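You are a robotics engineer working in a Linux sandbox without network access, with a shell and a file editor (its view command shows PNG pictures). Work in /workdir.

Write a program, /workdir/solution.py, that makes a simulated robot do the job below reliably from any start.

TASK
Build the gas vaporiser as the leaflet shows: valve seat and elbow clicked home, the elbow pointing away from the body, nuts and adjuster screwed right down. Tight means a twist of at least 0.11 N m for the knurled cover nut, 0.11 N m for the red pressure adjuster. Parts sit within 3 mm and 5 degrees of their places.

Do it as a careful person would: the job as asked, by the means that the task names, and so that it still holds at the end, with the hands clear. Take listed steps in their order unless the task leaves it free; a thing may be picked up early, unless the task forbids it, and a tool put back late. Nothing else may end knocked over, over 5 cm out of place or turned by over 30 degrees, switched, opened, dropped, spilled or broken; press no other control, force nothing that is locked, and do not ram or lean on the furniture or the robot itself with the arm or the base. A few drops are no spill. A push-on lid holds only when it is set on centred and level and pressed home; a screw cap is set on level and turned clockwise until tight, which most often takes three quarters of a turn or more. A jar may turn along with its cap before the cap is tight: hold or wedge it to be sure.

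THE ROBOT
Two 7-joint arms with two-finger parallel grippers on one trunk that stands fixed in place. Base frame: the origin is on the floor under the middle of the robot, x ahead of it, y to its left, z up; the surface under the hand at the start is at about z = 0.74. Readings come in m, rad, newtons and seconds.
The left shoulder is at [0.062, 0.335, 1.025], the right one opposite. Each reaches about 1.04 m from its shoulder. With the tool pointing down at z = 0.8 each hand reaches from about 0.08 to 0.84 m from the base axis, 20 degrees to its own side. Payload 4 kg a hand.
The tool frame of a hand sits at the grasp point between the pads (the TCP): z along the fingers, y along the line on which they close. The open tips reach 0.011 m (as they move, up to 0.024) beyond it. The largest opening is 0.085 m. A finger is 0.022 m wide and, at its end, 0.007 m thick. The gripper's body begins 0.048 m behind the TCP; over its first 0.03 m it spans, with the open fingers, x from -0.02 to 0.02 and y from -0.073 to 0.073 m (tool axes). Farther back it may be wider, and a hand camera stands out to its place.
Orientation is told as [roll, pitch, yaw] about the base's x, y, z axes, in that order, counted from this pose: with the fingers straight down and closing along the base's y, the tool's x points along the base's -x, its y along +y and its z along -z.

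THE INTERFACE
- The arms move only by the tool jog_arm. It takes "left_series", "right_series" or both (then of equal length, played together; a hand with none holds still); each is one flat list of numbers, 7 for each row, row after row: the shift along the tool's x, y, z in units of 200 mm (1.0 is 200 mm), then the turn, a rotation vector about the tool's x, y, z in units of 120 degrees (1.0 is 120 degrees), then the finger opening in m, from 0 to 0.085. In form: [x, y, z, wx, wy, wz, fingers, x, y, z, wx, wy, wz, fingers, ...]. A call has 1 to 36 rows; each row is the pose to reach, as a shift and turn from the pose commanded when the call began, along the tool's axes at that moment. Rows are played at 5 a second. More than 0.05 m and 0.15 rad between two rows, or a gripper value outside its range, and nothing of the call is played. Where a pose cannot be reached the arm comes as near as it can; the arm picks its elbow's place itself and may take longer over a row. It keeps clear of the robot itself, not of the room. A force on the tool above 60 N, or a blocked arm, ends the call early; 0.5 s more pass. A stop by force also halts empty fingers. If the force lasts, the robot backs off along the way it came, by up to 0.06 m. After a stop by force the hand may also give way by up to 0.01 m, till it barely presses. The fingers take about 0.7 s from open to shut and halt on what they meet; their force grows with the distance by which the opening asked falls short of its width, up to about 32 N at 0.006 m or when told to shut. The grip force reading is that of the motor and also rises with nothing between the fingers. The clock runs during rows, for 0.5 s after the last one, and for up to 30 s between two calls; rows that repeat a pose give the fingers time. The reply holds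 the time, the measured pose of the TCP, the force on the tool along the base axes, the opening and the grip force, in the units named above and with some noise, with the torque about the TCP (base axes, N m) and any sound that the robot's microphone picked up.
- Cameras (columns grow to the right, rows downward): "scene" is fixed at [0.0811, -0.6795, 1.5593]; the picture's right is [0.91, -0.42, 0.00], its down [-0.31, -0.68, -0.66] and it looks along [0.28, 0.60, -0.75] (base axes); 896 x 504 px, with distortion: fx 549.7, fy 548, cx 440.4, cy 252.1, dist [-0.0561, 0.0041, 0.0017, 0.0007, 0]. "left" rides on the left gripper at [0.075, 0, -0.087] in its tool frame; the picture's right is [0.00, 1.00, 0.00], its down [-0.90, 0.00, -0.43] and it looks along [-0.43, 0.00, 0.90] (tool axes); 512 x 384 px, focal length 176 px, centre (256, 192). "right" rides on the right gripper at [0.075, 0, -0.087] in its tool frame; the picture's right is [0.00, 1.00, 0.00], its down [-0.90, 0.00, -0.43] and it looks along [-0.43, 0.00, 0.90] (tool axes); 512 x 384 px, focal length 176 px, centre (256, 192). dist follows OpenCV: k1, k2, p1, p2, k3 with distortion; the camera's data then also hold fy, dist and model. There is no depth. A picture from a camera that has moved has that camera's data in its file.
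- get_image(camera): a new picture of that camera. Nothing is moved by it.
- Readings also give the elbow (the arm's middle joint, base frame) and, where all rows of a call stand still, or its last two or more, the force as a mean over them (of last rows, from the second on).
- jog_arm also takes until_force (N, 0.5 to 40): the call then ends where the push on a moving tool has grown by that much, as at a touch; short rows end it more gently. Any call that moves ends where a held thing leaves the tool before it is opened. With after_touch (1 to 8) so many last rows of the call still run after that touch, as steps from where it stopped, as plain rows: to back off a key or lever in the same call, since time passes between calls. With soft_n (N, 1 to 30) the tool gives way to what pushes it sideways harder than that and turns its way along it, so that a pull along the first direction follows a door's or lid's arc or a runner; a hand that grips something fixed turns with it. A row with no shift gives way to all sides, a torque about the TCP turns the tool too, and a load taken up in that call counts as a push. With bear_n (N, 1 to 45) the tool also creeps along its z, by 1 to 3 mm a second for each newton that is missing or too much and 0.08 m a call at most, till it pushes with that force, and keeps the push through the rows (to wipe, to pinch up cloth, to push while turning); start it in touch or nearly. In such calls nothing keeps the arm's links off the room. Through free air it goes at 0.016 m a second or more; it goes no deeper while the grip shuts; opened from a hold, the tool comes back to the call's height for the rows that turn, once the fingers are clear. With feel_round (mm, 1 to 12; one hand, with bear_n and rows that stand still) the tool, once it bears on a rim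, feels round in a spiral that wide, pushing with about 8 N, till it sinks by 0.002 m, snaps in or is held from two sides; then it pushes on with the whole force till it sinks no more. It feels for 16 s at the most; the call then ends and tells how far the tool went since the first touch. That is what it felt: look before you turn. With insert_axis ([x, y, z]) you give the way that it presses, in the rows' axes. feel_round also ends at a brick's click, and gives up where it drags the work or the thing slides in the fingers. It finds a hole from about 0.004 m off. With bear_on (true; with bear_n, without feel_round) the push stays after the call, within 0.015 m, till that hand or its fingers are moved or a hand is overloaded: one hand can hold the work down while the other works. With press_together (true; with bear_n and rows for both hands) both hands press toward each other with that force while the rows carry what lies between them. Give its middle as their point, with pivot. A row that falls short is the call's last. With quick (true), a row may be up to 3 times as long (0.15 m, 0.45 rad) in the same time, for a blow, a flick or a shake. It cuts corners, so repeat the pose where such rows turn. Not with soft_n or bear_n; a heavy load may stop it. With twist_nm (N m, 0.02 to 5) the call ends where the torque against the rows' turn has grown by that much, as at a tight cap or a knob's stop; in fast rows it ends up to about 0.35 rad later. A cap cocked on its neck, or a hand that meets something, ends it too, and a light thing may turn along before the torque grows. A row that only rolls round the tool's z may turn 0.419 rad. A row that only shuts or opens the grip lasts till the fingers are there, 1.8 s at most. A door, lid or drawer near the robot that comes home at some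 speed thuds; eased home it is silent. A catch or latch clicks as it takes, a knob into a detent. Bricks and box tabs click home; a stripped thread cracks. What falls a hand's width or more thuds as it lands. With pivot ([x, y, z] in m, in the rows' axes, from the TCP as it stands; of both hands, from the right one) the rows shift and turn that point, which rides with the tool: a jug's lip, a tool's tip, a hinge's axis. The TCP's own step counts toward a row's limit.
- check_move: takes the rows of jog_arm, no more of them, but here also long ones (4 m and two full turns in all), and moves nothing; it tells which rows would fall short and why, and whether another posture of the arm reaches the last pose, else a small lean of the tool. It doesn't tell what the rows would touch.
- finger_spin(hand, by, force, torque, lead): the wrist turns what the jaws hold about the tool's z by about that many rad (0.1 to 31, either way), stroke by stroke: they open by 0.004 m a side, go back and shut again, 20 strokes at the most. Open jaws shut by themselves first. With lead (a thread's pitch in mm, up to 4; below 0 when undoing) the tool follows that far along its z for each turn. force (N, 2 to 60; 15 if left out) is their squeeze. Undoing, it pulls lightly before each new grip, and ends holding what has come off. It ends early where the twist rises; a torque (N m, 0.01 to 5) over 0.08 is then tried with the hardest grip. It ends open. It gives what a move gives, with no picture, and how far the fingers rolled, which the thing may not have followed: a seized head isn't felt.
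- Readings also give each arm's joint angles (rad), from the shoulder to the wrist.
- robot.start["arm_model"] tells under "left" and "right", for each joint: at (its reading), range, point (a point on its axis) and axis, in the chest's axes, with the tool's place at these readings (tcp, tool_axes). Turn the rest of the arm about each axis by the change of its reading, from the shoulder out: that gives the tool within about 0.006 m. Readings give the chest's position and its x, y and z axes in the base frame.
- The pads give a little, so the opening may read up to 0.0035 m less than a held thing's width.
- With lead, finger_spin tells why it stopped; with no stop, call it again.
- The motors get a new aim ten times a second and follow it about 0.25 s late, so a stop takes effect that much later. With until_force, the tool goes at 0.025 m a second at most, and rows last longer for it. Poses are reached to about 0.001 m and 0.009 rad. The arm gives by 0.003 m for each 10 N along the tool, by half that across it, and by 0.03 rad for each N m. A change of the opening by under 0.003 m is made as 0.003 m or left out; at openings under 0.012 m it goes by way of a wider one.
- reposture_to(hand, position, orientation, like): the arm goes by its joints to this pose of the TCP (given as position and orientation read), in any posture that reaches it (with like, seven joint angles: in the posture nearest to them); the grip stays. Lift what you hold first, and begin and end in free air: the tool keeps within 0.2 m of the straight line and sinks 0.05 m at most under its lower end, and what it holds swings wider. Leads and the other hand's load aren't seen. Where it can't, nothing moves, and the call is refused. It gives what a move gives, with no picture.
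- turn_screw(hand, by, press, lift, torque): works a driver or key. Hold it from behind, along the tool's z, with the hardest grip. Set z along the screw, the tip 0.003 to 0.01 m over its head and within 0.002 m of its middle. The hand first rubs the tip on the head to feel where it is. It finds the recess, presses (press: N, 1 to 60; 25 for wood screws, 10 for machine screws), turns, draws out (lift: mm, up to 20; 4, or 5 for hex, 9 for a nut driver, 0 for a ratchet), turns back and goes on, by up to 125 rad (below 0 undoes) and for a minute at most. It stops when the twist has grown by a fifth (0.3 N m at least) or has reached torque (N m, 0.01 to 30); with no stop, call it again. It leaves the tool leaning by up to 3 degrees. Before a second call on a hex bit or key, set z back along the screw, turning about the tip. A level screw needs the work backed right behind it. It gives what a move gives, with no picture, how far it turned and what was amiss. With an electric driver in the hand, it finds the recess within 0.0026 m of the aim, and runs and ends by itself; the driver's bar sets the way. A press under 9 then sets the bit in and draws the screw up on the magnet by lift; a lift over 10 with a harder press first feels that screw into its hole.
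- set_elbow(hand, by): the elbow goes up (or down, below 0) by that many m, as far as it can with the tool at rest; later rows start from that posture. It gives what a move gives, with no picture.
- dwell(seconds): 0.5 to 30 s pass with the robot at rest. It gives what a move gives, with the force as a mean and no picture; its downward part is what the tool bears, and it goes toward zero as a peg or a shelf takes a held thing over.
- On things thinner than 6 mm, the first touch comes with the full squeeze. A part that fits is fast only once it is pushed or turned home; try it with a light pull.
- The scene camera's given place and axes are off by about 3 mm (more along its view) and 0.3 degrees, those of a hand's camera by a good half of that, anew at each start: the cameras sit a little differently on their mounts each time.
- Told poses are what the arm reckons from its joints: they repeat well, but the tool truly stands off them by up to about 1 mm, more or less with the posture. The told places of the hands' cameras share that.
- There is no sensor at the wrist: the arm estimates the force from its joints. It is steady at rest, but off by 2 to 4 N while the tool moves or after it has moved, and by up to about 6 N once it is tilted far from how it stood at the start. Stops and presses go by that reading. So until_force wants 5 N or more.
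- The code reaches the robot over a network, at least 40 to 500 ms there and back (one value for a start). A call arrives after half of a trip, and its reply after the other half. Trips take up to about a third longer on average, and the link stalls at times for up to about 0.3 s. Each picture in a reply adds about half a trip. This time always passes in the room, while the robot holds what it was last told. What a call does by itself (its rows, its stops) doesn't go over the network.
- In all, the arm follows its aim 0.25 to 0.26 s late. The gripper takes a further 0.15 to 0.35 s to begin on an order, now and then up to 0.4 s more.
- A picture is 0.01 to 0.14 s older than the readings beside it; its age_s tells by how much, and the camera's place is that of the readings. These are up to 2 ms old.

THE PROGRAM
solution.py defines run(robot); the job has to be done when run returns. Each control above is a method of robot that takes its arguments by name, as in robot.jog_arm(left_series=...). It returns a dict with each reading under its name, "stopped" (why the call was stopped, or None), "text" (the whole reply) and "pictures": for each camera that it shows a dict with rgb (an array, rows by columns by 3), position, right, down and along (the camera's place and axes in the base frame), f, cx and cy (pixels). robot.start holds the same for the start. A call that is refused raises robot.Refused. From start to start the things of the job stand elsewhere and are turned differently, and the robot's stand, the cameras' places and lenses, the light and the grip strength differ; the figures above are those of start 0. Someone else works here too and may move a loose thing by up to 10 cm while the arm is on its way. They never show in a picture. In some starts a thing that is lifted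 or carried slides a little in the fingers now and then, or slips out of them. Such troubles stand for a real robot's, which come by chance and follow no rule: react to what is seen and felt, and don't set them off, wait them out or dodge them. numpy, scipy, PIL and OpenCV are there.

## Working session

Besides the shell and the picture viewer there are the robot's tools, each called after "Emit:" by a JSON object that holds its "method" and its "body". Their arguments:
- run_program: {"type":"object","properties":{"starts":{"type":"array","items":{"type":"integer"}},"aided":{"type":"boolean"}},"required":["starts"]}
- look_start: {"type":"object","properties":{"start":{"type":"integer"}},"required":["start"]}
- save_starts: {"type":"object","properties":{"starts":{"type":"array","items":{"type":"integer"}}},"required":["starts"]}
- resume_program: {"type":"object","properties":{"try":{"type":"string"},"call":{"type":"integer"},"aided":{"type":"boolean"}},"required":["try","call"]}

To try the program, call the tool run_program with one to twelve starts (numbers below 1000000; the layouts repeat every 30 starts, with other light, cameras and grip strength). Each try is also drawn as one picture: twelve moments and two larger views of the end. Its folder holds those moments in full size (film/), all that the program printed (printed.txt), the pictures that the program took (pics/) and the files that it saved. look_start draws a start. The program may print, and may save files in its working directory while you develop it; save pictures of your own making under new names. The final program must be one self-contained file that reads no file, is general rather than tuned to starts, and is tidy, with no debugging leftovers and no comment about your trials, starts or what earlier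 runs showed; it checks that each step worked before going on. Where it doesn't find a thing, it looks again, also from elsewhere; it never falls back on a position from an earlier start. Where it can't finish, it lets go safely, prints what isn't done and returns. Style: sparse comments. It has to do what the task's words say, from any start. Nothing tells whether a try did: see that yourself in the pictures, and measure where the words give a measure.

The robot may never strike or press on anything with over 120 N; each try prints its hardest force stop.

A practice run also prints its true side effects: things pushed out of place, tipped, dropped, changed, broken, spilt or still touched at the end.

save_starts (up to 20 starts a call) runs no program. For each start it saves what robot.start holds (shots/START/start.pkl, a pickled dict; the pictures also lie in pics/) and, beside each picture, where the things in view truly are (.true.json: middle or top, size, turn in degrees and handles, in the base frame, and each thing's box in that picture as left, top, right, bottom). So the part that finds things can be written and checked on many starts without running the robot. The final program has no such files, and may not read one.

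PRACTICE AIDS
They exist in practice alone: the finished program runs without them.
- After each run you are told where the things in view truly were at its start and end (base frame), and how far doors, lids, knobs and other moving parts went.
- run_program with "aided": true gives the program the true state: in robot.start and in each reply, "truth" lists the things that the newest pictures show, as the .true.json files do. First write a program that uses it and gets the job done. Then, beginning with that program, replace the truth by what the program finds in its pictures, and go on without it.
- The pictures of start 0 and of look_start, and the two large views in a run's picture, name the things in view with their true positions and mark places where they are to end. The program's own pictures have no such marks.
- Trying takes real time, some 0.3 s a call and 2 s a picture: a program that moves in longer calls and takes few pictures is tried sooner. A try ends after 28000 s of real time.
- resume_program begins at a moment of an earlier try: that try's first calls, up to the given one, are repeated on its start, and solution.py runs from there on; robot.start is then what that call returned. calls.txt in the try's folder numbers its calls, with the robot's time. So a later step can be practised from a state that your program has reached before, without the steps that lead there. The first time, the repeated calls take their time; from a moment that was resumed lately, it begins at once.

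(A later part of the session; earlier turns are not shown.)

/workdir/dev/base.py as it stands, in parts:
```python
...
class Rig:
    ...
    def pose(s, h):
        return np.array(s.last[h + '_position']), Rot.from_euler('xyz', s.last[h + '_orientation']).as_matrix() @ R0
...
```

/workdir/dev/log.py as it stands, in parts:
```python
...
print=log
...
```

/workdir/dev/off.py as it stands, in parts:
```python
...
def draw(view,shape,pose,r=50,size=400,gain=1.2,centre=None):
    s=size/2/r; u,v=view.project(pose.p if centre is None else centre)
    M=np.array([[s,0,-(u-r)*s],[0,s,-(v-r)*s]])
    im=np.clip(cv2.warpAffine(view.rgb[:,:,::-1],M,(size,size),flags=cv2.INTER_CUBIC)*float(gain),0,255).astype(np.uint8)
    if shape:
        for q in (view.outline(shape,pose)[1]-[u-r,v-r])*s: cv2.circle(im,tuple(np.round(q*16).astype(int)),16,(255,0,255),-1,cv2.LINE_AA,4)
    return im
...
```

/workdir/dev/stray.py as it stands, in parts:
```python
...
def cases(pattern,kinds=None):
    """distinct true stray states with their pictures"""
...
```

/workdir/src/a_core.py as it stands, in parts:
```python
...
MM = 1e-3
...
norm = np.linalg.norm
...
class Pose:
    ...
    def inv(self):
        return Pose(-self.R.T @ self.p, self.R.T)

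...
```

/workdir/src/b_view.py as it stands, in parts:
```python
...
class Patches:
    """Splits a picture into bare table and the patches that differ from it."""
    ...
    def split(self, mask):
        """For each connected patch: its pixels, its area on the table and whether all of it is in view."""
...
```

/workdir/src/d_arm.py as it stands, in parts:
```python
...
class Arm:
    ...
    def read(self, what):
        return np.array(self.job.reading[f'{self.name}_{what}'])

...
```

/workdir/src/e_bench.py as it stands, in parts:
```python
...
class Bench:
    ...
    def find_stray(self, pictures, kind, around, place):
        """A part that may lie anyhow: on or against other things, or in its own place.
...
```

```bash
cd /workdir; sed -n 1,330p src/f_job.py
```

```text
# ---------------------------------------------------------------- getting about, looking, taking

def lowest_tip(pose, width):
    return min((pose @ (x, y, tip_reach(width)))[2] for x in (-0.011, 0.011) for y in (-width / 2, width / 2))


def pinch(thing):
    """For a part in any posture: the middle and width of a grip, and the yaws at which it can be made."""
    kind, pose = thing.kind, thing.pose
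    if kind is ELBOW and thing.posture != 'upright':
        return pose @ (0.0115, 0, 0.02), 0.049, pose.yaw + rad([90, 270])
    centre = pose @ (0, 0, (kind.tips + kind.height) / 2)
    if thing.posture == 'lying':
        return centre, kind.width, heading(pose.R[:, 2]) + rad([0, 180])
    if kind is ROCKER:
        centre = centre - 0.0135 * pose.R[:, 0]
    return centre, kind.width, pose.yaw + (rad([0, 180]) if kind.period == 360 else kind.turns)


class Hands:
    """Both arms over the bench."""

    def __init__(self, robot):
        self.robot, self.reading = robot, robot.start
        self.arms = [Arm(self, 'left'), Arm(self, 'right')]
        self.bench = Bench()
        self.active, self.last_seen, self.clicks, self.tried = None, np.array([0.5, 0.0, TABLE]), 0, []

    def use(self, arm):
        if self.active not in (None, arm):
            self.park(self.active)
        self.active = arm

    def park(self, arm):
        """Takes an arm out of the way, and back into its usual posture if it has left that."""
        if not arm.contorted:
            try:
                return self.travel(arm, arm.parking)
            except Setback:
                pass
        high = at_height(arm.aim.p, TABLE + 0.27)
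        for p in (high, np.minimum(high, (0.45, 1, 2))):
            arm.move(Pose(p, arm.aim.R))
            arm.resync()
        if arm.tool.p[2] < TABLE + 0.17:
            raise Setback(f'the {arm.name} arm does not get clear')
        return arm.repose(arm.parking)

    def cost(self, arm, pose, opening=None, ignore=None, body=True):
        """How awkward a pose is; infinite if it is out of reach or touches something."""
        if not arm.reaches(pose) or arm.stretch(pose.shifted(at_height((0, 0), TABLE + 0.1 - pose.p[2]))) > 0.728:
            return np.inf
        gap = self.bench.clearance(*arm.spheres([pose], opening), ignore, body)
        if gap < 0.002:
            return np.inf
        return (max(0, 1 - gap / 0.025) * 3 + (arm.winding(pose) / rad(150)) ** 4
                + ((arm.stretch(pose) - 0.48) / 0.24) ** 2 + 0.05 * abs(arm.winding(pose) - arm.winding(arm.aim)))

    def travel(self, arm, goal, opening=None, descend=True):
        """Rises as far as needed to pass over everything, goes across and, if asked to, down to the goal."""
        for z in TABLE + np.arange(0.085, 0.33, 0.008):
            ends = [Pose(at_height(pose.p, max(z, pose.p[2])), pose.R) for pose in (arm.aim, goal)]
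            path = ends[:1] + arm.steps(*ends, 0.015)
            gap = self.bench.clearance(*arm.spheres(path, max(arm.opening, opening or 0)))
            if gap > 0.012 and min(map(arm.stretch, path)) > 0.258:
                break
        if ends[0].p[2] > arm.aim.p[2] + 0.002:
            arm.go(ends[0], step=0.025)
        arm.go(*ends[1:], *[goal] * descend, opening=opening)

    def look_down(self, arm, point, height, yaw=None, opening=None):
        """A picture from straight above a point, or from as near to that as can be."""
        self.use(arm)
        if arm.contorted and not arm.hold and arm.aim.R[2, 2] < -0.99:
            self.park(arm)
        yaw = yaw_of(arm.aim.R) if yaw is None else yaw
        inward = -flat(arm.bearing(point))
        options = []
        for turn in rad(np.arange(-180, 180, 15)):
            R = down(yaw + turn)
            for back, up in ((0, 0), (0, 0.02), (0, 0.04), (0.03, 0), (-0.04, 0), (0.03, 0.04), (0.07, 0.02), (0, 0.08)):
                pose = Pose(at_height(point, TABLE + height + up) + back * inward - R @ CAMERA_AT, R)
                options.append((0.4 * abs(turn) + 25 * up + 40 * abs(back), pose))
        for _, pose in sorted(options, key=lambda option: option[0]):
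            if arm.reaches(pose) and self.bench.clearance(*arm.spheres([pose], opening)) > 0.0125:
                self.travel(arm, pose, opening)
                return arm.look()
        raise Setback('there is no place from which to look')

    def nearest_arm(self, p):
        return min(self.arms, key=lambda arm: abs(norm(p[:2] - arm.shoulder[:2]) - 0.4) - 0.05 * (arm is self.active))

    def overview(self, p):
        arm = self.nearest_arm(p)
        return Patches(self.look_down(arm, p - arm.side * 0.075 * EY, 0.28, arm.side * np.pi / 2, 0.085))

    def survey(self):
        bench = self.bench
        for x in (0.5, 0.4):
            bench.pictures += [self.overview(np.array([x, y, TABLE])) for y in (-0.42, -0.26, -0.1, 0.1, 0.26, 0.42)]
            bench.leaflet = bench.find_leaflet(bench.pictures)
            bench.body = bench.find_body(bench.pictures)
            if bench.body is not None:
                for patches in bench.pictures:
                    bench.notice(patches)
                return
        raise Setback('the body was not found')

    def calibrate(self, arm):
        """Three pictures of the body from round about tell how the camera really sits on the hand."""
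        bench = self.bench
        for _ in range(3):
            self.find_body(arm)
            centre = bench.body.p - flat(arm.bearing(bench.body.p)) * max(0, arm.stretch(Pose(bench.body.p, TOOL_DOWN)) - 0.66)
            views = []
            for yaw in rad([90, 180, 270])[::arm.side] + arm.bearing(centre):
                self.travel(arm, Pose(centre + 0.095 * EZ, down(yaw)), 0.085)
                views.append(arm.look())
            body, score = fit(views, bench.shape, bench.body, [5e-3, 5e-3, 0, 0, 0, 0.1], (4, 4, 3, 3, 2, 2, 1.5, 1.5),
                              [2e-3] * 3 + [rad(0.2)] * 3)
            if score > 0.5:
                bench.body = body
                return
            arm.mount[:] = 0
        raise Setback(f'the {arm.name} camera does not show the body clearly')

    def fit_body(self, view, least=0.45):
        """The body's exact pose, if the picture shows it about where it was."""
        bench = self.bench
        body, _ = search(view, bench.shape, bench.body, 0.006, rad([-3, -1.5, 0, 1.5, 3]))
        body, score = fit([view], bench.shape, body, [2e-3, 2e-3, 5e-4, 0, 0, 0.03])
        return Pose(at_height(body.p, TABLE), body.R) if score > least else None

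    def find_body(self, arm, yaw=None):
        """Looks at the body from above, and round about if it is no longer there. Returns the picture."""
        bench, last = self.bench, self.bench.body.p
        for shift in [(0, 0, 0), (0, 0, 0), 0.1 * EY, -0.1 * EY, -0.1 * EX, 0.1 * EX]:
            view = self.look_down(arm, bench.body.p, 0.19, yaw)
            body = self.fit_body(view)
            if body:
                bench.body = body
                return view
            moved = bench.find_body([Patches(self.look_down(arm, last + shift, 0.28, yaw))])
            bench.body = moved or bench.body
        raise Setback('the body was not found')

    def seek(self, kind):
        """The best known part of a kind; if there is none, looks from more and more places."""
        bench = self.bench
        alike = [thing.p for thing in bench.things if thing.kind.colours == kind.colours]
        places = [np.array([x, y, TABLE]) for x in (0.36, 0.5, 0.64) for y in np.arange(-0.48, 0.5, 0.16)]
        places = [self.last_seen] + sorted(places, key=lambda p: norm(p - self.last_seen))
        while True:
            found = [thing for thing in bench.things if thing.kind is kind]
            if found:
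                return min(found, key=lambda thing: norm(thing.p - bench.body.p) - 2 * min(thing.score, 0.5))
            if alike and (len(places) < 18 or kind not in bench.dropped):
                p = alike.pop()
                bench.notice(Patches(self.look_down(self.nearest_arm(p), p, 0.17)))
            elif places:
                bench.notice(self.overview(places.pop(0)))
            else:
                return None

    def inspect(self, arm, thing, yaw=None):
        """The part as seen from close above; None if it is not there or is something else."""
        bench, kind, self.last_seen = self.bench, thing.kind, thing.p
        view = self.look_down(arm, thing.p, 0.16 + kind.radius / 3, yaw, min(0.085, pinch(thing)[1] + 0.016))
        bench.things.remove(thing)
        bench.notice(Patches(view))
        least = 0.3 if kind not in bench.dropped else 0.7 if kind.rim else 0.42
        there = [new for new in bench.things if new.kind is kind and norm(new.p - thing.p) < 0.015]
        bench.things = [new for new in bench.things if new not in there or new.score > least]
        return next((new for new in there if new.view is view and new.score > least), None)

    def upside_down(self, arm, thing, grasp):
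        """Whether a standing part has its narrow foot on top, judged from above and from the side."""
        self.travel(arm, grasp, thing.kind.width + 0.016, descend=False)
        views, sigma = (thing.view, arm.look()), [1e-3, 1e-3, 0, 0, 0, 0]
        upright, flipped = (np.mean([fit([view], shape, thing.pose, sigma, (2, 1.5, 1.5))[1] for view in views])
                            for shape in (thing.kind.shape, posed(thing.kind.shape, thing.kind.flip)))
        return upright < flipped + 0.11

    def close_on(self, arm, grasp, opening, slack=0.002):
        """Comes down to a pose and shuts the fingers; returns their width."""
        self.travel(arm, grasp, min(0.085, opening), descend=False)
        if arm.feel(grasp, 8):
            if arm.tool.p[2] > grasp.p[2] + slack:
                raise Setback('a finger came down on something')
            arm.ease()
        arm.grip(0)
        return arm.width

    def take(self, arm, thing, grasp):
        """Comes down on a part, shuts the fingers on it and lifts it."""
        width = pinch(thing)[1]
        if not -0.003 < self.close_on(arm, grasp, width + 0.016) - width < 0.002:
            raise Setback(f'the fingers missed the {thing.kind.name}')
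        self.bench.things.remove(thing)
        arm.hold = Hold(thing, arm.tool, arm.width)
        arm.rise(0.02)
        return arm.hold

    def in_hand(self, arm, view):
        """Where a picture shows the held part, in the tool's frame; raises if it has slid."""
        hold, hidden = arm.hold, view.held
        view.held = ()
        pose, score = fit([view], hold.kind.shape, view.tool @ hold.pose,
                          [1e-3, 1e-3, 0, 0, 0, 0.02 * bool(hold.kind.period)], (2, 2, 1.5, 1.5))
        view.held, pose = hidden, view.tool.inv() @ pose
        if score < 0.3 or norm(pose.p - hold.pose.p) > 0.0018:
            raise Setback(f'the {hold.kind.name} has slid in the fingers')
        return pose

    def set_down(self, arm, pose):
        """Lowers the held part till it stands on the table, with the tool near a pose, and lets go."""
        hold = arm.hold
        self.travel(arm, pose, descend=False)
        arm.go(pose.shifted(0.02 * EZ), step=0.02)
        arm.feel(pose.shifted(-0.04 * EZ), 6, 0.002)
        self.last_seen = at_height(arm.tool @ hold.pose.p, TABLE)
        arm.release(0.014)
        arm.rise(0.05)
        self.bench.dropped.add(hold.kind)
        self.bench.notice(Patches(self.look_down(arm, self.last_seen, 0.17)))

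    def free_spots(self, thing):
        """Spots on the table with room for a part, the handiest first."""
        spots = [np.array([x, y, TABLE]) for x in np.arange(0.3, 0.66, 0.025) for y in np.arange(-0.4, 0.4, 0.025)]
        spots.sort(key=lambda p: norm(p - thing.p) + norm(p - (0.48, 0, TABLE)))
        return (p for p in spots if self.bench.free(p, thing.kind.radius + 0.01, thing))

    def put_aside(self, arm):
        """Sets the held part on a free spot with the hand upright, whichever way it hangs there."""
        hold = arm.hold
        hang = max(tip_reach(hold.width) + 0.003, hold.spheres[:, 2:].sum(1).max())
        for p in self.free_spots(hold.thing):
            for turn in rad([0, 45, -45, 90, -90, 180]):
                pose = Pose(p + hang * EZ, down(yaw_of(arm.aim.R) + turn))
                if self.cost(arm, pose) < 2:
                    return self.set_down(arm, pose)
        return self.set_down(arm, hold.taken)

    def retrieve(self, thing):
        """Gets hold of a part in an awkward place by any grip that has room, and puts it aside."""
        bench, kind, (centre, axis, length) = self.bench, thing.kind, thing.handle
        options = []
        for arm, yaw, lean, shift in product(self.arms, rad(np.arange(0, 360, 15)), rad([0, 14, -14, 28, -28]),
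                                             (0, 0.006, -0.006)):
            R = down(yaw, lean)
            along = abs(axis @ R[:, 1])
            width = along * length + np.sqrt(1 - along ** 2) * kind.width
            grasp = Pose(centre, R) @ Pose((shift, 0, 0.004 - tip_reach(width)))
            grasp = grasp.shifted(max(0, TABLE + 0.002 - lowest_tip(grasp, width)) * EZ)
            if arm.reaches(grasp) and arm.reaches(grasp.shifted(0.06 * EZ)):
                gap = bench.clearance(*arm.spheres([grasp], width + 0.008), thing)
                cost = 400 * max(0, 0.005 - gap) + 60 * abs(shift) + 3 * min(along, 1.1 - along)
                cost += 4 * norm(np.cross(axis, R[:, 2])) if kind.rim else abs(lean)
                cost += sum(norm(old.p - grasp.p) < 0.01 and abs(old.R[:, 1] @ R[:, 1]) > 0.9 for old in self.tried)
                options.append((cost + (arm.winding(grasp) / rad(150)) ** 4, arm, grasp, width))
        if not options:
            raise Setback(f'the {kind.name} is out of reach')
        _, arm, grasp, width = min(options, key=lambda option: option[0])
        self.tried.append(grasp)
        self.use(arm)
        if self.close_on(arm, grasp, width + 0.008, 0.007) < 0.008:
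            raise Setback(f'the fingers missed the {kind.name}')
        if arm.feel(arm.aim.shifted(0.012 * EZ), 8, 0.003):
            raise Setback(f'the {kind.name} is caught')
        bench.things = [other for other in bench.things if other is not thing]
        arm.hold = Hold(thing, arm.tool.shifted(-0.012 * EZ), arm.width)
        self.put_aside(arm)

    def relocate(self, arm, thing, suits):
        """Moves a part to a free spot, turned as needed, where it suits."""
        kind, (centre, width, yaws) = thing.kind, pinch(thing)
        tips = kind.tips if thing.posture == 'upright' else 0.003
        across = np.cross(flat(arm.bearing(centre)), EZ)
        options = []
        for lean, yaw in product(rad([0, 7, -7, 14, -14]), yaws):
            grasp = Pose(centre, rot(lean * across) @ down(yaw)) @ Pose((0, 0, 0.005 - tip_reach(width)))
            grasp = grasp.shifted((TABLE + tips - lowest_tip(grasp, width)) * EZ)
            askew = abs(lean * grasp.R[:, 1] @ np.cross(across, EZ))
            options.append((self.cost(arm, grasp, width + 0.016, thing) + 8 * abs(lean) + 20 * askew, grasp))
        cost, grasp = min(options, key=lambda option: option[0])
        for p in self.free_spots(thing) if cost < np.inf else ():
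            for turn in rad([0, 45, -45, 90, -90, 135, -135, 180]):
                carry = Pose(p - thing.p) @ pivoted(thing.p, rz(turn))
                if self.cost(arm, carry @ grasp, width + 0.016, thing) < 3 and suits(thing.carried(carry)):
                    self.use(arm)
                    return self.set_down(arm, carry @ self.take(arm, thing, grasp).taken)
        return self.retrieve(thing)

    def tilts(self, arm, thing):
        """Ways to take a fallen part with a leaning hand and give it a quarter turn: (cost, grasp, end)."""
        centre, width, yaws = pinch(thing)
        tops = [flat(heading(thing.pose.R[:, 2]))] if thing.posture == 'lying' else [flat(yaw) for yaw in yaws[::2]]
        ways = []
        for top in tops:
            quarter = pivoted(centre, rot(np.cross(top, EZ) * np.pi / 2))
            after = quarter @ thing.pose
            foot = after.p[2] - (thing.posture != 'lying') * thing.kind.width / 2
            quarter = quarter.shifted((TABLE - foot) * EZ)
            for lean, side in ((rad(30), 1), (rad(60), -1)):
                z = -np.cos(lean) * EZ - np.sin(lean) * top
                x = side * (np.cos(lean) * top - np.sin(lean) * EZ)
                grasp = Pose(centre + (0.006 - tip_reach(width)) * z, np.c_[x, np.cross(z, x), z])
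                grasp = grasp.shifted(max(0, TABLE + 0.0012 - lowest_tip(grasp, width)) * EZ)
                grasp = grasp.shifted(max(0, TABLE + 0.0005 - lowest_tip(quarter @ grasp, width)) * top)
                first = self.cost(arm, grasp, width + 0.016, thing.original)
                for turn in rad(np.arange(-180, 180, 30)) if first < np.inf else ():
                    end = pivoted(centre, rz(turn)) @ quarter @ grasp
                    cost = first + self.cost(arm, end, width + 0.016, thing.original) + 0.3 * abs(turn)
                    path = arm.steps(grasp.shifted(0.05 * EZ), end.shifted(0.05 * EZ), turn=0.25) if cost < np.inf else []
                    if path and all(0.285 < arm.stretch(pose) < 0.715 and arm.keeps_off_wall(pose) for pose in path) \
                            and self.bench.clearance(*arm.spheres(path, width), thing.original) > 0.01:
                        ways.append((cost, grasp, end))
        return sorted(ways, key=lambda way: way[0])

    def arm_to_turn(self, thing):
        """The arm that can best turn a fallen part where it lies, or else the nearest."""
        costs = {arm: way[0] for arm in self.arms for way in self.tilts(arm, thing)[:1]}
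        return min(costs, key=costs.get) if costs else self.nearest_arm(thing.p)

    def turn_up(self, arm, thing):
        """Stands a lying part up, or lays an upside-down one on its side; if need be, moves it first."""
        self.use(arm)
        for _, grasp, end in self.tilts(arm, thing)[:6]:
```

```bash
cd /workdir; sed -n 331,640p src/f_job.py
```

```text
            if arm.can_follow([grasp.shifted(0.06 * EZ), grasp, end.shifted(0.05 * EZ), end]):
                self.take(arm, thing, grasp)
                return self.set_down(arm, end)
        return self.relocate(arm, thing, lambda there: norm(there.p - thing.p) + norm(there.pose.R - thing.pose.R) > 0.05
                             and any(way[0] < 2 for way in self.tilts(arm, there)))


# ---------------------------------------------------------------- the build

class Job(Hands):
    def __init__(self, robot):
        super().__init__(robot)
        self.seat = None  # the tool's pose on the body once the present step's part is in
        self.lost = None  # where the present step's part was dropped, till it is found
        self.shaken, self.redone = False, set()

    @property
    def step(self):
        return next(step for step in STEPS if step not in self.bench.done)

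    def plan(self, step, thing, arms):
        """The easiest way to take a standing part straight to its place: the arm, its pose and that pose on the part."""
        kind, options = step.kind, []
        for arm in arms:
            for side in (0, np.pi):
                grip = Pose((step.shift, 0, kind.tips + tip_reach(kind.width)), down(side))
                first, grasp = min(((self.cost(arm, pose, kind.width + 0.016, thing.original), pose) for pose in
                                    (thing.pose @ Pose((0, 0, 0), rz(turn)) @ grip for turn in kind.turns)),
                                   key=lambda option: option[0])
                then = min(self.placing_cost(arm, step, turn, grip) for turn in step.turns)
                options.append((first + then + 0.4 * (arm is not self.active), arm, grasp, grip))
        best = min(options, key=lambda option: option[0])
        return best[1:] if best[0] < np.inf else (None, None, None)

    def placing_cost(self, arm, step, turn, grip):
        high, low = (self.bench.body @ step.place(z, turn) @ grip for z in (step.entry + 0.04, step.home))
        return self.cost(arm, low, step.kind.width + 0.01, body=False) if arm.reaches(high) else np.inf

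    def recover_stray(self, step, around):
        """Looks from three sides for a part that does not lie plainly on the table, and puts it there."""
        bench, kind, thing = self.bench, step.kind, None
        for _ in range(2):
            arm = self.nearest_arm(around)
            pictures = [Patches(self.look_down(arm, around + 0.045 * flat(a), 0.19 + kind.radius / 2, opening=0.085))
                        for a in rad([0, 120, 240])]
            bench.body = self.fit_body(pictures[0].view) or bench.body
            thing = bench.find_stray(pictures, kind, around, bench.body @ step.place(step.rest)) or thing
            if thing is None or norm(thing.p - around) < 0.04:
                break
            around = thing.p
        if thing:
            self.lost = thing.p
            bench.things = [other for other in bench.things
                            if other.kind is not kind or norm(other.p - thing.p) > kind.radius + 0.005] + [thing]
            try:
                self.retrieve(thing)
            finally:
                bench.things = [other for other in bench.things if other is not thing]
        return thing

    def account_for(self, step):
        """After a drop, finds the part again, and takes back the steps whose parts it has knocked off."""
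        bench, kind = self.bench, step.kind
        if self.lost is not None:
            arm, self.last_seen = self.nearest_arm(self.lost), self.lost
            bench.dropped.add(kind)
            bench.notice(Patches(self.look_down(arm, self.lost, 0.2, opening=0.085)))
            seen = sum(thing.kind is kind and thing.score > (0.7 if kind.rim else 0.45) for thing in bench.things)
            if seen < sum(other.kind is kind and other not in bench.done for other in STEPS):
                self.recover_stray(step, self.lost)
            self.lost = None
        if self.shaken and bench.done and bench.done[-1].kind in (ROCKER, SPRING, NYLON):
            last = bench.done[-1]
            self.find_body(self.active)
            if not self.sits(self.active, last, last.rest):
                self.lost = bench.body.p
                bench.done.pop()
                raise Setback(f'the {last.kind.name} was knocked out of its place')
        self.shaken = False

    def fetch(self, step):
        """Ends with the step's part upright in a hand that reaches its place."""
        bench, kind = self.bench, step.kind
        for _ in range(10):
            known = self.seek(kind)
            if known is None:
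                if not self.recover_stray(step, bench.body.p):
                    raise Setback(f'the {kind.name} was not found')
                continue
            if known.posture == 'upright':
                planned, grasp, _ = self.plan(step, known, self.arms)
                arm = planned or self.nearest_arm(known.p)
            else:
                planned, grasp, arm = None, None, self.arm_to_turn(known)
            thing = self.inspect(arm, known, grasp and yaw_of(grasp.R))
            if thing is None:
                if kind in bench.dropped:
                    self.recover_stray(step, known.p)
                continue
            _, grasp, grip = self.plan(step, thing, [arm]) if thing.posture == 'upright' else (None, None, None)
            if grasp and kind.necked and kind in bench.dropped and self.upside_down(arm, thing, grasp):
                thing.flip()
            if thing.posture != 'upright':
                self.turn_up(self.arm_to_turn(thing), thing)
            elif grasp:
                hold = self.take(arm, thing, grasp)
                if kind not in (COVER, ELBOW):
                    hold.pose.R = grip.R.T
                hold.pose.p[1] = 0
                hold.pose.p[1] = self.in_hand(arm, arm.look()).p[1]
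                return arm
            elif planned or not self.plan(step, thing, self.arms)[0]:
                self.relocate(arm, thing, lambda there: self.plan(step, there, self.arms)[0])
        raise Setback(f'the {kind.name} could not be taken')

    def insert(self, arm, step):
        """Lowers the held part into its place, feeling round if it catches on the way in."""
        bench, hold = self.bench, arm.hold
        grip = hold.pose.inv()

        def foot():
            return (arm.tool @ hold.pose.p)[2] - TABLE

        for _ in range(3):
            turn = min(step.turns, key=lambda turn: self.placing_cost(arm, step, turn, grip))
            self.in_hand(arm, self.find_body(arm, yaw_of((bench.body @ step.place(0, turn) @ grip).R)))
            if self.placing_cost(arm, step, turn, grip) == np.inf:
                raise Setback(f'the place of the {step.kind.name} is out of reach')
            goal = bench.body @ step.place(step.entry + 0.0025, turn) @ grip
            self.travel(arm, goal, descend=False)
            over = arm.aim
            view = arm.look()
            self.in_hand(arm, view)
            body = self.fit_body(view, 0.25)
            if body is None or norm(body.p - bench.body.p) > 0.003:
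                continue
            if not arm.feel(goal.shifted(0.004 * EZ)):
                arm.settle(goal, hold.pose.p)
                arm.feel(arm.aim.shifted((step.rest - 0.005 - foot()) * EZ), step=0.001)
                for options in ({}, {'feel_round': 2}):
                    if foot() > step.rest + 0.0015:
                        arm.bear(9, **options)
                miss = abs(foot() - step.rest)
                arm.ease()
                if miss < 0.0022:
                    return
            arm.go(Pose(at_height(arm.aim.p, over.p[2]), arm.aim.R), step=0.01)
        raise Setback(f'the {step.kind.name} does not go in')

    def regrip(self, arm, step):
        """Shuts the fingers on the inserted part again."""
        self.find_body(arm, yaw_of((self.bench.body @ self.seat).R))
        width = self.close_on(arm, self.bench.body @ self.seat, step.kind.width + 0.006)
        if abs(width - step.kind.width) > 0.003:
            raise Dropped(f'the {step.kind.name} is not in its place')

    def sits(self, arm, step, z):
        """Whether a picture from where the hand is, or else one from above, shows the part in its place."""
        for look in (arm.look, lambda: self.find_body(arm)):
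            view = look()
            self.bench.body = self.fit_body(view) or self.bench.body
            place = self.bench.body @ step.place(z)
            pose, score = fit([view], step.kind.shape, place, [1e-3, 1e-3, 0, 0, 0, 0.03 * bool(step.kind.period)])
            if score > 0.25 and norm(pose.p - place.p) < 0.0025 and abs(wrap(pose.yaw - place.yaw)) < rad(4):
                return True
        return False

    def put_in(self, step):
        """Brings a part to its place. A threaded one stays between the jaws; any other is let go and checked."""
        self.account_for(step)
        arm = self.fetch(step)
        self.clicks, hold = 0, arm.hold
        self.insert(arm, step)
        self.seat = self.bench.body.inv() @ arm.tool
        if step.lead:
            return
        arm.release(0.008 if step.kind.rim else 0.005)
        arm.rise(0.04)
        self.bench.done.append(step)
        sits = self.sits(arm, step, step.rest)
        self.bench.done.pop()
        if not sits and step not in self.redone:
            self.redone.add(step)
            self.regrip(arm, step)
            if not self.clicks:
                arm.hold, self.seat = hold, None
                arm.rise(step.entry - step.rest + 0.005)
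                raise Setback(f'the {step.kind.name} does not sit right')
            arm.release(0.005)
            arm.rise(0.04)

    def click_home(self, arm, step):
        """Presses on the part with shut fingers. If no click is heard, a light pull tells whether it holds."""
        top = self.bench.body @ step.place(step.rest + step.kind.height + tip_reach(0))
        press = min((top @ Pose((0, 0, 0), down(side)) for side in (0, np.pi)),
                    key=lambda pose: self.cost(arm, pose, 0, body=False) + abs(arm.winding(pose) - arm.winding(arm.aim)))
        self.travel(arm, press, 0, descend=False)
        arm.grip(0)
        if arm.feel(press.shifted(-0.004 * EZ), 6, 0.002) and abs(arm.tool.p[2] - press.p[2]) < 0.004:
            for force in (32, 40, 45):
                arm.bear(force)
                if self.clicks:
                    break
            arm.ease()
        arm.rise(0.04)
        if not self.clicks:
            self.regrip(arm, step)
            start = arm.aim
            fast = arm.feel(start.shifted(0.005 * EZ), 6, 0.001)
            arm.move(start)
            arm.release(0.005)
            arm.rise(0.04)
            if not fast:
                raise Setback(f'the {step.kind.name} did not click')

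    def screw_down(self, arm, step):
        """Runs the thread down, tightens it while pressing the body to the table, then tries the twist."""
        if not arm.hold:
            self.regrip(arm, step)
        turns, travel = 0.0, (step.rest - step.home) / MM / step.lead
        while turns < travel + 4:
            rolled, seated = arm.spin(4 * np.pi, 0.08, step.lead)
            turns += max(0.25, rolled / (2 * np.pi))
            self.seat.p[2] = arm.tool.p[2] - TABLE
            if seated:
                arm.grip(0)
                arm.bear(8)
                arm.play([arm.aim @ Pose((0, 0, 0), rz(rad(a))) for a in (0, 3, 6, 9, 12, 12)], bear_n=8)
                arm.ease()
                arm.grip(step.kind.width + 0.008)
                if arm.spin(0.2, 0.13, step.lead)[1]:
                    return arm.rise(0.04)
        raise Setback(f'the {step.kind.name} does not come tight')

    def install(self):
        step = self.step
        if self.seat is None:
            self.put_in(step)
        if step.lead:
            self.screw_down(self.active, step)
        elif step.clicks:
            self.click_home(self.active, step)
        self.bench.done.append(step)
        self.seat = None

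    def recover(self, error):
        """Puts down what is still in the hand and gets clear."""
        arm = self.active
        if isinstance(error, Dropped):
            arm.hold, self.seat, self.lost = None, None, at_height(arm.tool.p, TABLE)
            self.shaken |= norm(self.lost - self.bench.body.p) < 0.08 + self.step.kind.radius
        if arm.hold:
            self.put_aside(arm)
        elif arm.tool.p[2] < TABLE + 0.14:
            if arm.opening < 0.003 < arm.width:
                arm.grip(arm.width + 0.006)
            arm.rise(0.05)

    def attempt(self, action):
        error = None
        for _ in range(10):
            try:
                if error and self.active:
                    self.recover(error)
                return action()
            except Setback as setback:
                print(f'Trying again: {setback}')
                error = setback
        raise error

    def prepare(self):
        for arm in self.arms:
            arm.repose(arm.parking)
        self.active = None
        self.survey()
        for arm in self.arms[::-1]:
            self.calibrate(arm)

    def build(self):
        self.attempt(self.prepare)
        for _ in range(2 * len(STEPS)):
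            self.attempt(self.install)
            if len(self.bench.done) == len(STEPS):
                return
        raise Setback('parts keep coming out of their places')

    def stand_clear(self):
        arm = self.active
        for action in (lambda: self.recover(None), lambda: arm.hold and arm.release(0.008), lambda: self.park(arm)):
            try:
                action()
            except Setback as setback:
                print(setback)


def run(robot):
    job = Job(robot)
    try:
        job.build()
    except Setback as error:
        print('Not done:', ', '.join(step.kind.name for step in STEPS if step not in job.bench.done), f'({error})')
    if job.active:
        job.stand_clear()
```

```bash
cd /workdir; for f in dev/log.py dev/quick.py dev/x_drop.py dev/off.py dev/stray.py dev/sub.py dev/mk.sh dev/sm.sh dev/tr.sh dev/sd.py; do echo "## $f"; cat $f; done; ls runs | tail -30
```

```text
## dev/log.py


# ======== development hooks
import pickle, json, time, traceback, os
LOG=open('log.txt','w')
def log(*a): LOG.write(' '.join(map(str,a))+'\n'); LOG.flush()
print=log
NAMES={'filter':'bronze filter thimble','valve seat':'brass valve seat','rocker':'valve rocker','diaphragm':'orange bossed diaphragm','spring':'blue main spring','spring seat':'nylon spring seat','cover':'black tower cover','nut':'knurled cover nut','adjuster':'red pressure adjuster','elbow':'green outlet elbow'}
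DEV=dict(n=0,truth=[],job=None,tag='')
def mm(v): return '('+' '.join(f'{x/MM:.1f}' for x in v)+')'
class Spy:
    def __init__(s,robot): s.r=robot; s.start=robot.start; s.Refused=robot.Refused; s.calls=open('trace.txt','w'); s.n=0
    def __getattr__(s,name):
        def call(**kw):
            r=getattr(s.r,name)(**kw); s.n+=1
            if 'truth' in r: DEV['truth']=r['truth']
            j=DEV['job']; a=j and j.active
            extra=' / '.join(l for l in r['text'].split('\n') if not l.startswith(('left','right','time','chest'))) if name!='get_image' else ''
            opts={k:v for k,v in kw.items() if not k.endswith('series')}
            if a and a.name+'_position' in r:
                h=a.name; line=f"{s.n} {r['time']} {DEV['tag']} {name} {opts} {h} {r[h+'_position']} {r[h+'_orientation']} F{r[h+'_contact_force']} w{r[h+'_width']} q{np.round(r[h+'_joint angles'],1).tolist()} | {extra[:200]}"
                if a.hold:
                    tool=Pose(r[h+'_position'],Rotation.from_euler('xyz',r[h+'_orientation']).as_matrix()@TOOL_DOWN)
                    t=tr(a.hold.kind,tool.p)
                    if t: line+=f" || inhand {mm(tool.inv()@np.array(t['centre']))} tilt {t['tilt']} z {t['foot_top_z']}"
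                s.calls.write(line+'\n'); s.calls.flush()
                if 'heard' in r['text'] or name=='finger_spin' or 'feel_round' in kw or 'left the tool' in r['text']:
                    t=[t for t in DEV['truth'] if 'body' in t['name'] or norm(np.array(t['centre'][:2])-r[h+'_position'][:2])<0.02]
                    log('     ',r['time'],name,kw.get('bear_n',''),kw.get('torque',''),extra[:170].replace('the twist at the wrist rose to the torque asked for','TWIST'),'|',' '.join(f"{u['name'].split()[-1]} {u['yaw']:.0f} {u['foot_top_z'][0]}" for u in t if 'body' in u['name'] or u['name'] in (NAMES['nut'],NAMES['adjuster'])) if name=='finger_spin' else '')
            return r
        return call
def tr(kind,p):
    T=[t for t in DEV['truth'] if t['name']==NAMES[kind.name]]
    return min(T,key=lambda t:norm(np.array(t['centre'][:2])-p[:2])) if T else None
_look=Arm.look
def look(self):
    v=_look(self); DEV['n']+=1; v.n=DEV['n']; b=self.job.bench
    d=dict(pic=dict(f=v.f,cx=256.,cy=192.,position=v.told.p,right=v.told.R[:,0],down=v.told.R[:,1],along=v.told.R[:,2]),png=cv2.imencode('.png',v.rgb)[1],pose={'h':(v.tool.p,v.tool.R)},w={'h':v.width},mount=v.mount.copy(),truth=DEV['truth'],done=[STEPS.index(s) for s in b.done],body=b.body and (b.body.p,b.body.R),leaflet=b.leaflet and (b.leaflet[0].p,b.leaflet[0].R,b.leaflet[1]),hold=self.hold and (self.hold.kind.name,self.hold.pose.p.copy(),self.hold.pose.R.copy()),by=[f.name for f in traceback.extract_stack()[-7:-1]],tag=DEV['tag'])
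    os.makedirs('views',exist_ok=True); pickle.dump(d,open(f'views/{v.n:03d}.pkl','wb'))
    return v
Arm.look=look
_fit=fit
def fit(*a,**k):
    r=_fit(*a,**k); DEV['fit']=r; return r
def hook(cls,name,before=None,after=None):
    f=getattr(cls,name)
    def g(self,*a,**k):
        c=before(self,*a,**k) if before else None
        try: r=f(self,*a,**k)
        except Setback as e:
            if after: after(self,e,c,*a,**k)
            raise
        if after: after(self,r,c,*a,**k)
        return r
    setattr(cls,name,g)
def desc(t):
    u=tr(t.kind,t.p)
    return f"{t.kind.name} {t.posture} {t.p[:2].round(3)} s{t.score:.2f} v{t.view.n}"+(f" err{mm(t.p[:2]-u['centre'][:2])} tilt{u['tilt']}" if u else '')
def begin(j): step=j.step; DEV['tag']=step.kind.name.replace(' ','_'); log(f"== {j.reading['time']} {step.kind.name}")
def strayed(b,r,c,pics,kind,around,place):
    DEV['strays']=DEV.get('strays',[])+[dict(views=[p.view.n for p in pics],kind=kind.name,around=around,place=(place.p,place.R),things=[(t.kind.name,t.posture,t.p,t.pose.p,t.pose.R,t.score) for t in b.things])]; pickle.dump(DEV['strays'],open('strays.pkl','wb'))
    u=tr(kind,r.p if r else around)
    log('  NOTE stray',kind.name,f'v{pics[0].view.n}',r and f"s{r.score:.2f} at{mm(b.body.inv()@(r.pose@(0,0,kind.height/2)))} tilt{np.degrees(np.arccos(r.pose.R[2,2])):.0f}",u and f"truth{mm(b.body.inv()@np.array(u['centre']))} tilt{u['tilt']}")
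hook(Bench,'find_stray',None,strayed)
hook(Hands,'retrieve',lambda j,*a:log('  NOTE retrieve'))
hook(Job,'install',begin)
hook(Hands,'survey',None,lambda j,r,c:log('survey',j.reading['time'],j.bench.body and (j.bench.body.p[:2].round(3),round(np.degrees(j.bench.body.yaw))),j.bench.leaflet and (j.bench.leaflet[0].p[:2].round(3),round(j.bench.leaflet[1],2)),[f'{t.kind.name[-6:]} {t.score:.2f}' for t in j.bench.things]))
hook(Hands,'calibrate',None,lambda j,r,c,a:log('cal',a.name,mm(a.mount[:3]),np.degrees(a.mount[3:]).round(2),round(DEV['fit'][1],2),mm(j.bench.body.p[:2])))
hook(Hands,'inspect',None,lambda j,r,c,a,t,*x:log('  inspect',a.name,desc(r) if isinstance(r,Thing) else f'{r} v{DEV["n"]} for {desc(t)}'))
hook(Hands,'in_hand',None,lambda j,r,c,a,v:log(f"    hand v{v.n} {mm(a.hold.pose.p)} d{mm((v.tool.inv()@DEV['fit'][0]).p[:2]-a.hold.pose.p[:2])} s{DEV['fit'][1]:.2f}"))
hook(Hands,'fit_body',lambda j,v,*a:j.bench.body,lambda j,r,c,v,*a:log(f"    body v{v.n} d{mm(DEV['fit'][0].p-c.p)} {np.degrees(DEV['fit'][0].yaw-c.yaw):.1f} s{DEV['fit'][1]:.2f}"))
hook(Hands,'relocate',lambda j,*a:log('  relocate'))
hook(Hands,'turn_up',lambda j,*a:log('  turn_up'))
hook(Hands,'upside_down',None,lambda j,r,c,*a:log('  upside_down',r))
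hook(Job,'regrip',lambda j,*a:log('  regrip'))
hook(Hands,'set_down',lambda j,*a:log('  set_down'))
def felt(a,r,c,*x,**k):
    if a.hold and a.tool.p[2]>TABLE+0.035 and norm(a.tool.p[:2]-a.job.bench.body.p[:2])<0.1 and (r is not False or len(x)<2 and k): log('    foot',mm(a.job.bench.body.inv()@(a.tool@a.hold.pose.p)),r)
hook(Arm,'feel',None,felt); hook(Arm,'bear',None,felt)
def sat(j,r,c,a,step,z):
    place=j.bench.body@step.place(z); u=tr(step.kind,place.p)
    log(f"  sits {r} v{DEV['n']} d{mm(DEV['fit'][0].p[:2]-place.p[:2])} {np.degrees(wrap(DEV['fit'][0].yaw-place.yaw)):.1f} s{DEV['fit'][1]:.2f}",u and f"truth {mm((j.bench.body.inv()@np.array(u['centre']))[:2])} foot {(u['foot_top_z'][0]-TABLE)/MM:.0f} tilt {u['tilt']} yaw {np.degrees(wrap(rad(u['yaw'])-j.bench.body.yaw)):.0f}")
hook(Job,'sits',None,sat)
_init=Hands.__init__
def init(self,robot): _init(self,robot); DEV['job']=self
Hands.__init__=init
_run=run
def run(robot):
    t=time.time()
    try: _run(Spy(robot))
    except Exception: log(traceback.format_exc())
    log('END',DEV['job'].reading['time'],'done',len(DEV['job'].bench.done),'real',round(time.time()-t))
## dev/quick.py
def short(self,arm,step):
    arm.spin(2.3,0.08,step.lead); arm.rise(0.04)
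Job.screw_down=short
## dev/x_drop.py
# forced drops near the body: one for each kind in DROP
DROP=dict(kinds=None,near=(0.0,0.11))
_insert=Job.insert; rng=np.random.default_rng()
dropped=set()
def insert(j,arm,step):
    if step not in dropped and (step.kind is not NUT or step.at in STUDS[::2]):
        dropped.add(step); b=j.bench
        for _ in range(30):
            r=rng.uniform(*DROP['near'])+0.5*step.kind.radius*bool(step.kind.rim); p=b.body.p+r*flat(rng.uniform(0,6.3))
            goal=Pose(at_height(p,TABLE+0.103),arm.aim.R)
            if arm.reaches(goal) and p[0]>0.36: break
        else: return _insert(j,arm,step)
        j.travel(arm,goal,descend=False); arm.hold,h=None,arm.hold; arm.grip(h.width+0.02); arm.grip(0); arm.hold=h
        u=tr(step.kind,p); log('NOTE forced drop at',mm(b.body.inv()@arm.tool.p))
        raise Dropped('forced')
    return _insert(j,arm,step)
Job.insert=insert
_attempt=Job.attempt
def attempt(j,action):
    try: _attempt(j,action)
    except Setback as e:
        log('NOTE FAILED',j.step.kind.name,e)
        try: j.recover(e)
        except Setback: pass
        j.seat=j.lost=None; j.bench.done.append(j.step)
Job.attempt=attempt
## dev/off.py
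import sys,glob,pickle,json,re
sys.path.insert(0,'/workdir/dev')
for f in sorted(glob.glob('/workdir/src/[a-y]_*.py')): exec(open(f).read(),globals())
def pk(f,h,mount=None):
    d=pickle.load(open(f,'rb'))
    return View(d['pic'],Pose(*d['pose'][h]),d.get('w',{h:0.085})[h],np.zeros(6) if mount is None else mount)
def draw(view,shape,pose,r=50,size=400,gain=1.2,centre=None):
    s=size/2/r; u,v=view.project(pose.p if centre is None else centre)
    M=np.array([[s,0,-(u-r)*s],[0,s,-(v-r)*s]])
    im=np.clip(cv2.warpAffine(view.rgb[:,:,::-1],M,(size,size),flags=cv2.INTER_CUBIC)*float(gain),0,255).astype(np.uint8)
    if shape:
        for q in (view.outline(shape,pose)[1]-[u-r,v-r])*s: cv2.circle(im,tuple(np.round(q*16).astype(int)),16,(255,0,255),-1,cv2.LINE_AA,4)
    return im
def grid(ims,n):
    ims=list(ims)
    while len(ims)%n: ims.append(np.zeros_like(ims[0]))
    return np.vstack([np.hstack(ims[i:i+n]) for i in range(0,len(ims),n)])
def tune(views,make,G,pose,sigma,ks=(3,2,2,1.5,1.5),fixed=()):
    from scipy.optimize import least_squares
    K=[k for k in G if k not in fixed]; x=np.array([G[k] for k in K],float); x0=x.copy()
    poses=pose if isinstance(pose,list) else [pose]*len(views)
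    y=np.zeros(6); sg=np.array(sigma,float)
    def sh(x): return make({**G,**dict(zip(K,x))})
    for k in ks:
        obs=[]
        for v,p0 in zip(views,poses):
            p=p0@Pose(y[:3]*sg[:3],rot(y[3:]*sg[3:])); eye=p.inv()@v.camera.p
            P0,T=sh(x)(eye); P=p@P0; ok=v.sees(P); uv=v.project(P); t=v.project(P+1e-4*T@p.R.T)-uv; n=np.c_[t[:,1],-t[:,0]]/norm(t,axis=1)[:,None]
            off,c=v.edges(uv,n,k); ok&=c>0.05
            Jx=[]
            for i in range(len(x)):
                for e in (1e-3,-1e-3):
                    P1=sh(x+e*np.eye(len(x))[i])(eye)[0]
                    if len(P1)==len(P0): break
                Jx.append((P1-P0)/e)
            obs.append((v,p0,P0[ok],np.array(Jx)[:,ok],(uv+n*off[:,None])[ok],n[ok]))
        def res(z):
            return np.concatenate([((v.project(p0@Pose(z[:3]*sg[:3],rot(z[3:6]*sg[3:]))@(P0+np.tensordot(z[6:]-x,J,1)))-q)*n).sum(1) for v,p0,P0,J,q,n in obs]+[z[:6]*0.3,(z[6:]-x0)*0.2])
        r=least_squares(res,np.r_[y,x],loss='cauchy',f_scale=k/4); y,x=r.x[:6],r.x[6:]
    print({k:round(float(a),2) for k,a in zip(K,x)},'res',np.median(abs(r.fun)).round(2),(y*sg*1e3).round(1))
    return sh(x),[p0@Pose(y[:3]*sg[:3],rot(y[3:]*sg[3:])) for p0 in poses]
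def pv(f):
    d=pickle.load(open(f,'rb'))
    return View(d['pic'],d['w']['h'],d['mount'])
def lv(run,n):
    d=pickle.load(open(glob.glob(f'/workdir/runs/{run}*/views/{n:03d}.pkl')[0],'rb')); d['pic']['rgb']=cv2.imdecode(d['png'],1)
    v=View(d['pic'],d['w']['h'],d['mount']); v.d=d; v.n=n
    b=Bench(); b.done=[STEPS[i] for i in d['done']]; b.body=d['body'] and Pose(*d['body']); b.leaflet=d['leaflet'] and (Pose(*d['leaflet'][:2]),d['leaflet'][2]); v.b=b
    return v
KN={k.name:k for k in KINDS}
## dev/stray.py
exec(open('/workdir/dev/off.py').read())
NAMES={'filter':'bronze filter thimble','valve seat':'brass valve seat','rocker':'valve rocker','diaphragm':'orange bossed diaphragm','spring':'blue main spring','spring seat':'nylon spring seat','cover':'black tower cover','nut':'knurled cover nut','adjuster':'red pressure adjuster','elbow':'green outlet elbow'}
def cases(pattern,kinds=None):
    """distinct true stray states with their pictures"""
    seen=set()
    for r in sorted(glob.glob('/workdir/runs/'+pattern)):
        run=r.split('/')[-1]
        try: S=pickle.load(open(r+'/strays.pkl','rb'))
        except FileNotFoundError: continue
        for s in S:
            if kinds and s['kind'] not in kinds: continue
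            V=[lv(run,n) for n in s['views']]; b=V[0].b; kind=KN[s['kind']]
            done=[b.body@st.place(st.home+kind.height/2).p for st in b.done if st.kind is kind]
            T=[t for v in V for t in v.d['truth'] if t['name']==NAMES[kind.name] and all(norm(np.array(t['centre'])-p)>0.012 for p in done)]
            if not T: continue
            t=min(T,key=lambda t:norm(np.array(t['centre'][:2])-s['around'][:2])); key=(run,kind.name,tuple(np.round(np.array(t['centre'])/0.012)))
            if key in seen or norm(np.array(t['centre'][:2])-s['around'][:2])>0.1: continue
            seen.add(key)
            b.things=[]
            for k,po,p,pp,pR,sc in s['things']:
                x=Thing(KN[k],po,Pose(p),Pose(p).inv()@Pose(pp,pR),sc,V[0]); b.things.append(x)
            yield run,s,V,b,kind,t
## dev/sub.py
def sub(f,a,b):
    s=open(f).read(); assert s.count(a)==1,(f,a,s.count(a)); open(f,'w').write(s.replace(a,b))
def between(f,a,b,new):
    s=open(f).read(); assert s.count(a)==1,(f,a,s.count(a)); i=s.index(a); j=s.index(b,i) if b else len(s); open(f,'w').write(s[:i]+new+s[j:])
A,B,C,D,E,F=['/workdir/src/'+n for n in ('a_core.py','b_view.py','c_parts.py','d_arm.py','e_bench.py','f_job.py')]
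## dev/mk.sh
#!/bin/bash
cd /workdir; cat src/[a-y]_*.py "$@" > solution.py; python -c "exec(open('solution.py').read().replace(\"open('log.txt','w')\",'None'))"
## dev/sm.sh
#!/bin/bash
# short summary of runs
for r in /workdir/runs/$1; do echo "#### $(basename $r)"; grep -E 'Trying|Not done|END|Error|Traceback|File|sits False|upside|regrip|relocate|turn_up|inspect.*None|left the tool|^==|NOTE' $r/log.txt | sed 's/; the commanded pose.*//' | cut -c1-${3:-120} | awk '/^==/{h=$0;next} {if(h){print h;h=""} print}' > /tmp/sm.txt; n=${2:-14}; if [ $(wc -l < /tmp/sm.txt) -gt $((n+2)) ]; then head -$n /tmp/sm.txt; echo ...; tail -2 /tmp/sm.txt; else cat /tmp/sm.txt; fi; done
## dev/tr.sh
#!/bin/bash
# trace lines of a run between two times
awk -v a=$2 -v b=$3 '$2>=a && $2<=b' /workdir/runs/$1*/trace.txt | sed -E 's/ q\[[^]]*\]//; s/; the commanded pose is now the measured one//; s/the force on the tool changed by as much as was asked/touch/; s/jog_arm //; s/\{\} //; s/, /,/g' | cut -c1-${4:-200}
## dev/sd.py
import sys,glob,re
# compact per-step story of forced-drop runs
for r in sorted(glob.glob('/workdir/runs/'+sys.argv[1])):
    print('####',r.split('/')[-1]); out=[]; last=None; N=int(sys.argv[2]) if len(sys.argv)>2 else 7
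    def flush():
        if out: print(last+':',' | '.join(out[:N]+(['...',out[-1]] if len(out)>N+1 else out[N:])))
        out.clear()
    for l in open(r+'/log.txt'):
        l=l.strip()
        if l.startswith('=='):
            k=l.split(' ',2)[2]
            if k!=last: flush(); last=k
            t=l.split()[1]; continue
        if 'forced drop' in l:
            if out: flush()
            out.append(f'@{float(t):.0f} drop'+re.sub(r'\.\d','',l[l.index('('):]))
        elif 'stray' in l: out.append(re.sub(r'(\d)\.\d(?=[ )])',r'\1',l[l.index(' v')+1:]))
        elif l.startswith('Trying again') and 'forced' not in l: out.append('!'+l[14:60])
        elif re.search('FAILED|Not done|Error|END|turn_up|relocate|retrieve|upside|regrip|sits False|left the tool',l): out.append(l.replace('NOTE ','')[:50 if 'FAILED' in l or 'END' in l or 'Error' in l else 18])
    flush()
013_start10
013_start11
013_start12
013_start2
013_start4
013_start5
013_start6
013_start7
013_start8
013_start9
014_start0
014_start11
014_start3
014_start6
015_start0
015_start11
015_start3
015_start6
016_start0
016_start2
016_start4
016_start5
017_start0
017_start1
017_start2
017_start3
018_start1
018_start2
018_start4
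018_start5
```

```bash
cd /workdir; cp -r src /tmp/src_bak3; cat > dev/t12.py <<'EOF'
exec(open('/workdir/dev/stray.py').read())
import time
kinds=sys.argv[2].split(',') if len(sys.argv)>2 and sys.argv[2] else None
for run,s,V,b,kind,t in cases(sys.argv[1],kinds):
    t0=time.time(); P=[Patches(v) for v in V]
    r=b.find_stray(P,kind,s['around'],Pose(*s['place']))
    c=b.body.inv()@np.array(t['centre'])
    out=f"{run} v{V[0].n} {kind.name[:9]:9} true{np.round(c/MM).astype(int)} t{t['tilt']:.0f} | "
    if r:
        m=r.pose@(0,0,kind.height/2); out+=f"s{r.score:.2f} err{norm(m-t['centre'])/MM:.0f} t{np.degrees(np.arccos(r.pose.R[2,2])):.0f}"+(f" at{np.round(b.body.inv()@m/MM).astype(int)}" if norm(m-t['centre'])>0.008 else '')
    print(out,f'{time.time()-t0:.0f}s',flush=True)
EOF
(python dev/t12.py '018_start[12]' > /tmp/a.txt &  python dev/t12.py '018_start[45]' > /tmp/b.txt; wait); cat /tmp/a.txt /tmp/b.txt
```

```text
018_start1 v18 filter    true[ 27 -25  18] t90 | s0.64 err54 t15 at[13 27 17] 10s
018_start1 v33 filter    true[ 15 -18  18] t90 | s0.55 err21 t147 at[ 22 -36  25] 9s
018_start1 v51 filter    true[ -2 -32  18] t90 | s0.69 err54 t162 at[ 3 21 22] 9s
018_start1 v87 diaphragm true[-80 -92  31] t27 | s0.92 err2 t27 5s
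018_start1 v116 cover     true[-98  33  52] t32 | s0.73 err2 t32 11s
018_start1 v323 adjuster  true[40  6 53] t60 | s0.74 err2 t62 5s
018_start2 v30 valve sea true[19  9 18] t180 | s0.86 err0 t177 11s
018_start2 v71 rocker    true[-158   19    5] t0 | s0.82 err159 t68 at[-8 43 52] 12s
018_start2 v128 diaphragm true[24 72 43] t46 |  5s
018_start2 v153 diaphragm true[ 12 104  30] t26 | s0.93 err1 t26 5s
018_start2 v168 spring    true[-30 -10  57] t4 | s0.63 err4 t18 7s
018_start4 v18 filter    true[19 50 55] t0 | s0.54 err42 t164 at[35 22 81] 9s
018_start4 v40 valve sea true[-11  -2  24] t58 | s0.72 err2 t55 12s
018_start4 v59 rocker    true[-11  29  29] t46 | s0.90 err1 t45 13s
018_start4 v63 rocker    true[-15  27  20] t12 | s0.73 err98 t53 at[77  5 45] 13s
018_start4 v102 diaphragm true[-39  72  44] t49 | s0.37 err45 t83 at[-45  31  61] 5s
018_start4 v106 diaphragm true[-39  83  39] t39 | s0.87 err2 t39 5s
018_start4 v113 diaphragm true[-43 100  31] t27 | s0.91 err1 t27 5s
018_start4 v130 spring    true[ 65 150  13] t90 | s0.44 err4 t76 5s
018_start4 v149 spring se true[24 31 48] t0 | s0.92 err1 t1 10s
018_start4 v164 cover     true[-142  -55   32] t9 | s0.84 err2 t9 11s
018_start4 v178 nut       true[-11  34  58] t18 | s0.86 err1 t19 9s
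018_start4 v211 adjuster  true[-28 -23  61] t0 | s0.82 err1 t2 4s
018_start5 v20 filter    true[114 102   8] t90 | s0.69 err122 t32 at[15 32 21] 8s
018_start5 v80 valve sea true[-11  11   8] t0 | s0.38 err106 t102 at[-50 109  19] 10s
018_start5 v137 rocker    true[45 40  5] t0 | s0.75 err199 t52 at[ 148 -130   14] 13s
018_start5 v153 diaphragm true[-27 -67  46] t52 | s0.88 err1 t51 4s
018_start5 v167 spring    true[-25 -14  54] t92 | s0.75 err2 t92 4s
018_start5 v192 cover     true[-96 -32  51] t35 | s0.73 err1 t34 10s
018_start5 v298 nut       true[ 344 -200    6] t0 |  2s
018_start5 v434 nut       true[-39 -21  47] t0 | s0.63 err52 t66 at[-78 -26  11] 12s
018_start5 v441 nut       true[39  8 50] t90 | s0.48 err41 t3 at[46 45 67] 9s
018_start5 v563 elbow     true[-110 -215   16] t135 | s0.77 err12 t136 at[-112 -203   18] 15s
```

```bash
cd /workdir; cat > /tmp/v.py <<'EOF'
exec(open('/workdir/dev/stray.py').read())
ims=[]
cols=np.array([(255,255,255),(140,140,140),(40,40,40),(40,190,220),(180,255,255),(20,90,200),(0,0,255),(0,200,0),(255,0,0)],np.uint8)
for run,s,V,b,kind,t in cases('018*',['filter']):
    v=V[1]; c=np.array(t['centre']); p=Patches(v)
    ims.append(draw(v,None,None,r=45,size=300,centre=c))
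    v2=copy.copy(v); v2.rgb=(cols[p.colour]*p.odd[...,None])[:,:,::-1].copy()
    ims.append(draw(v2,None,None,r=45,size=300,gain=1,centre=c))
cv2.imwrite('/workdir/v/a.png',np.vstack([np.hstack(ims[0::2]),np.hstack(ims[1::2])]))
EOF
python /tmp/v.py
```

```text
(no output)
```

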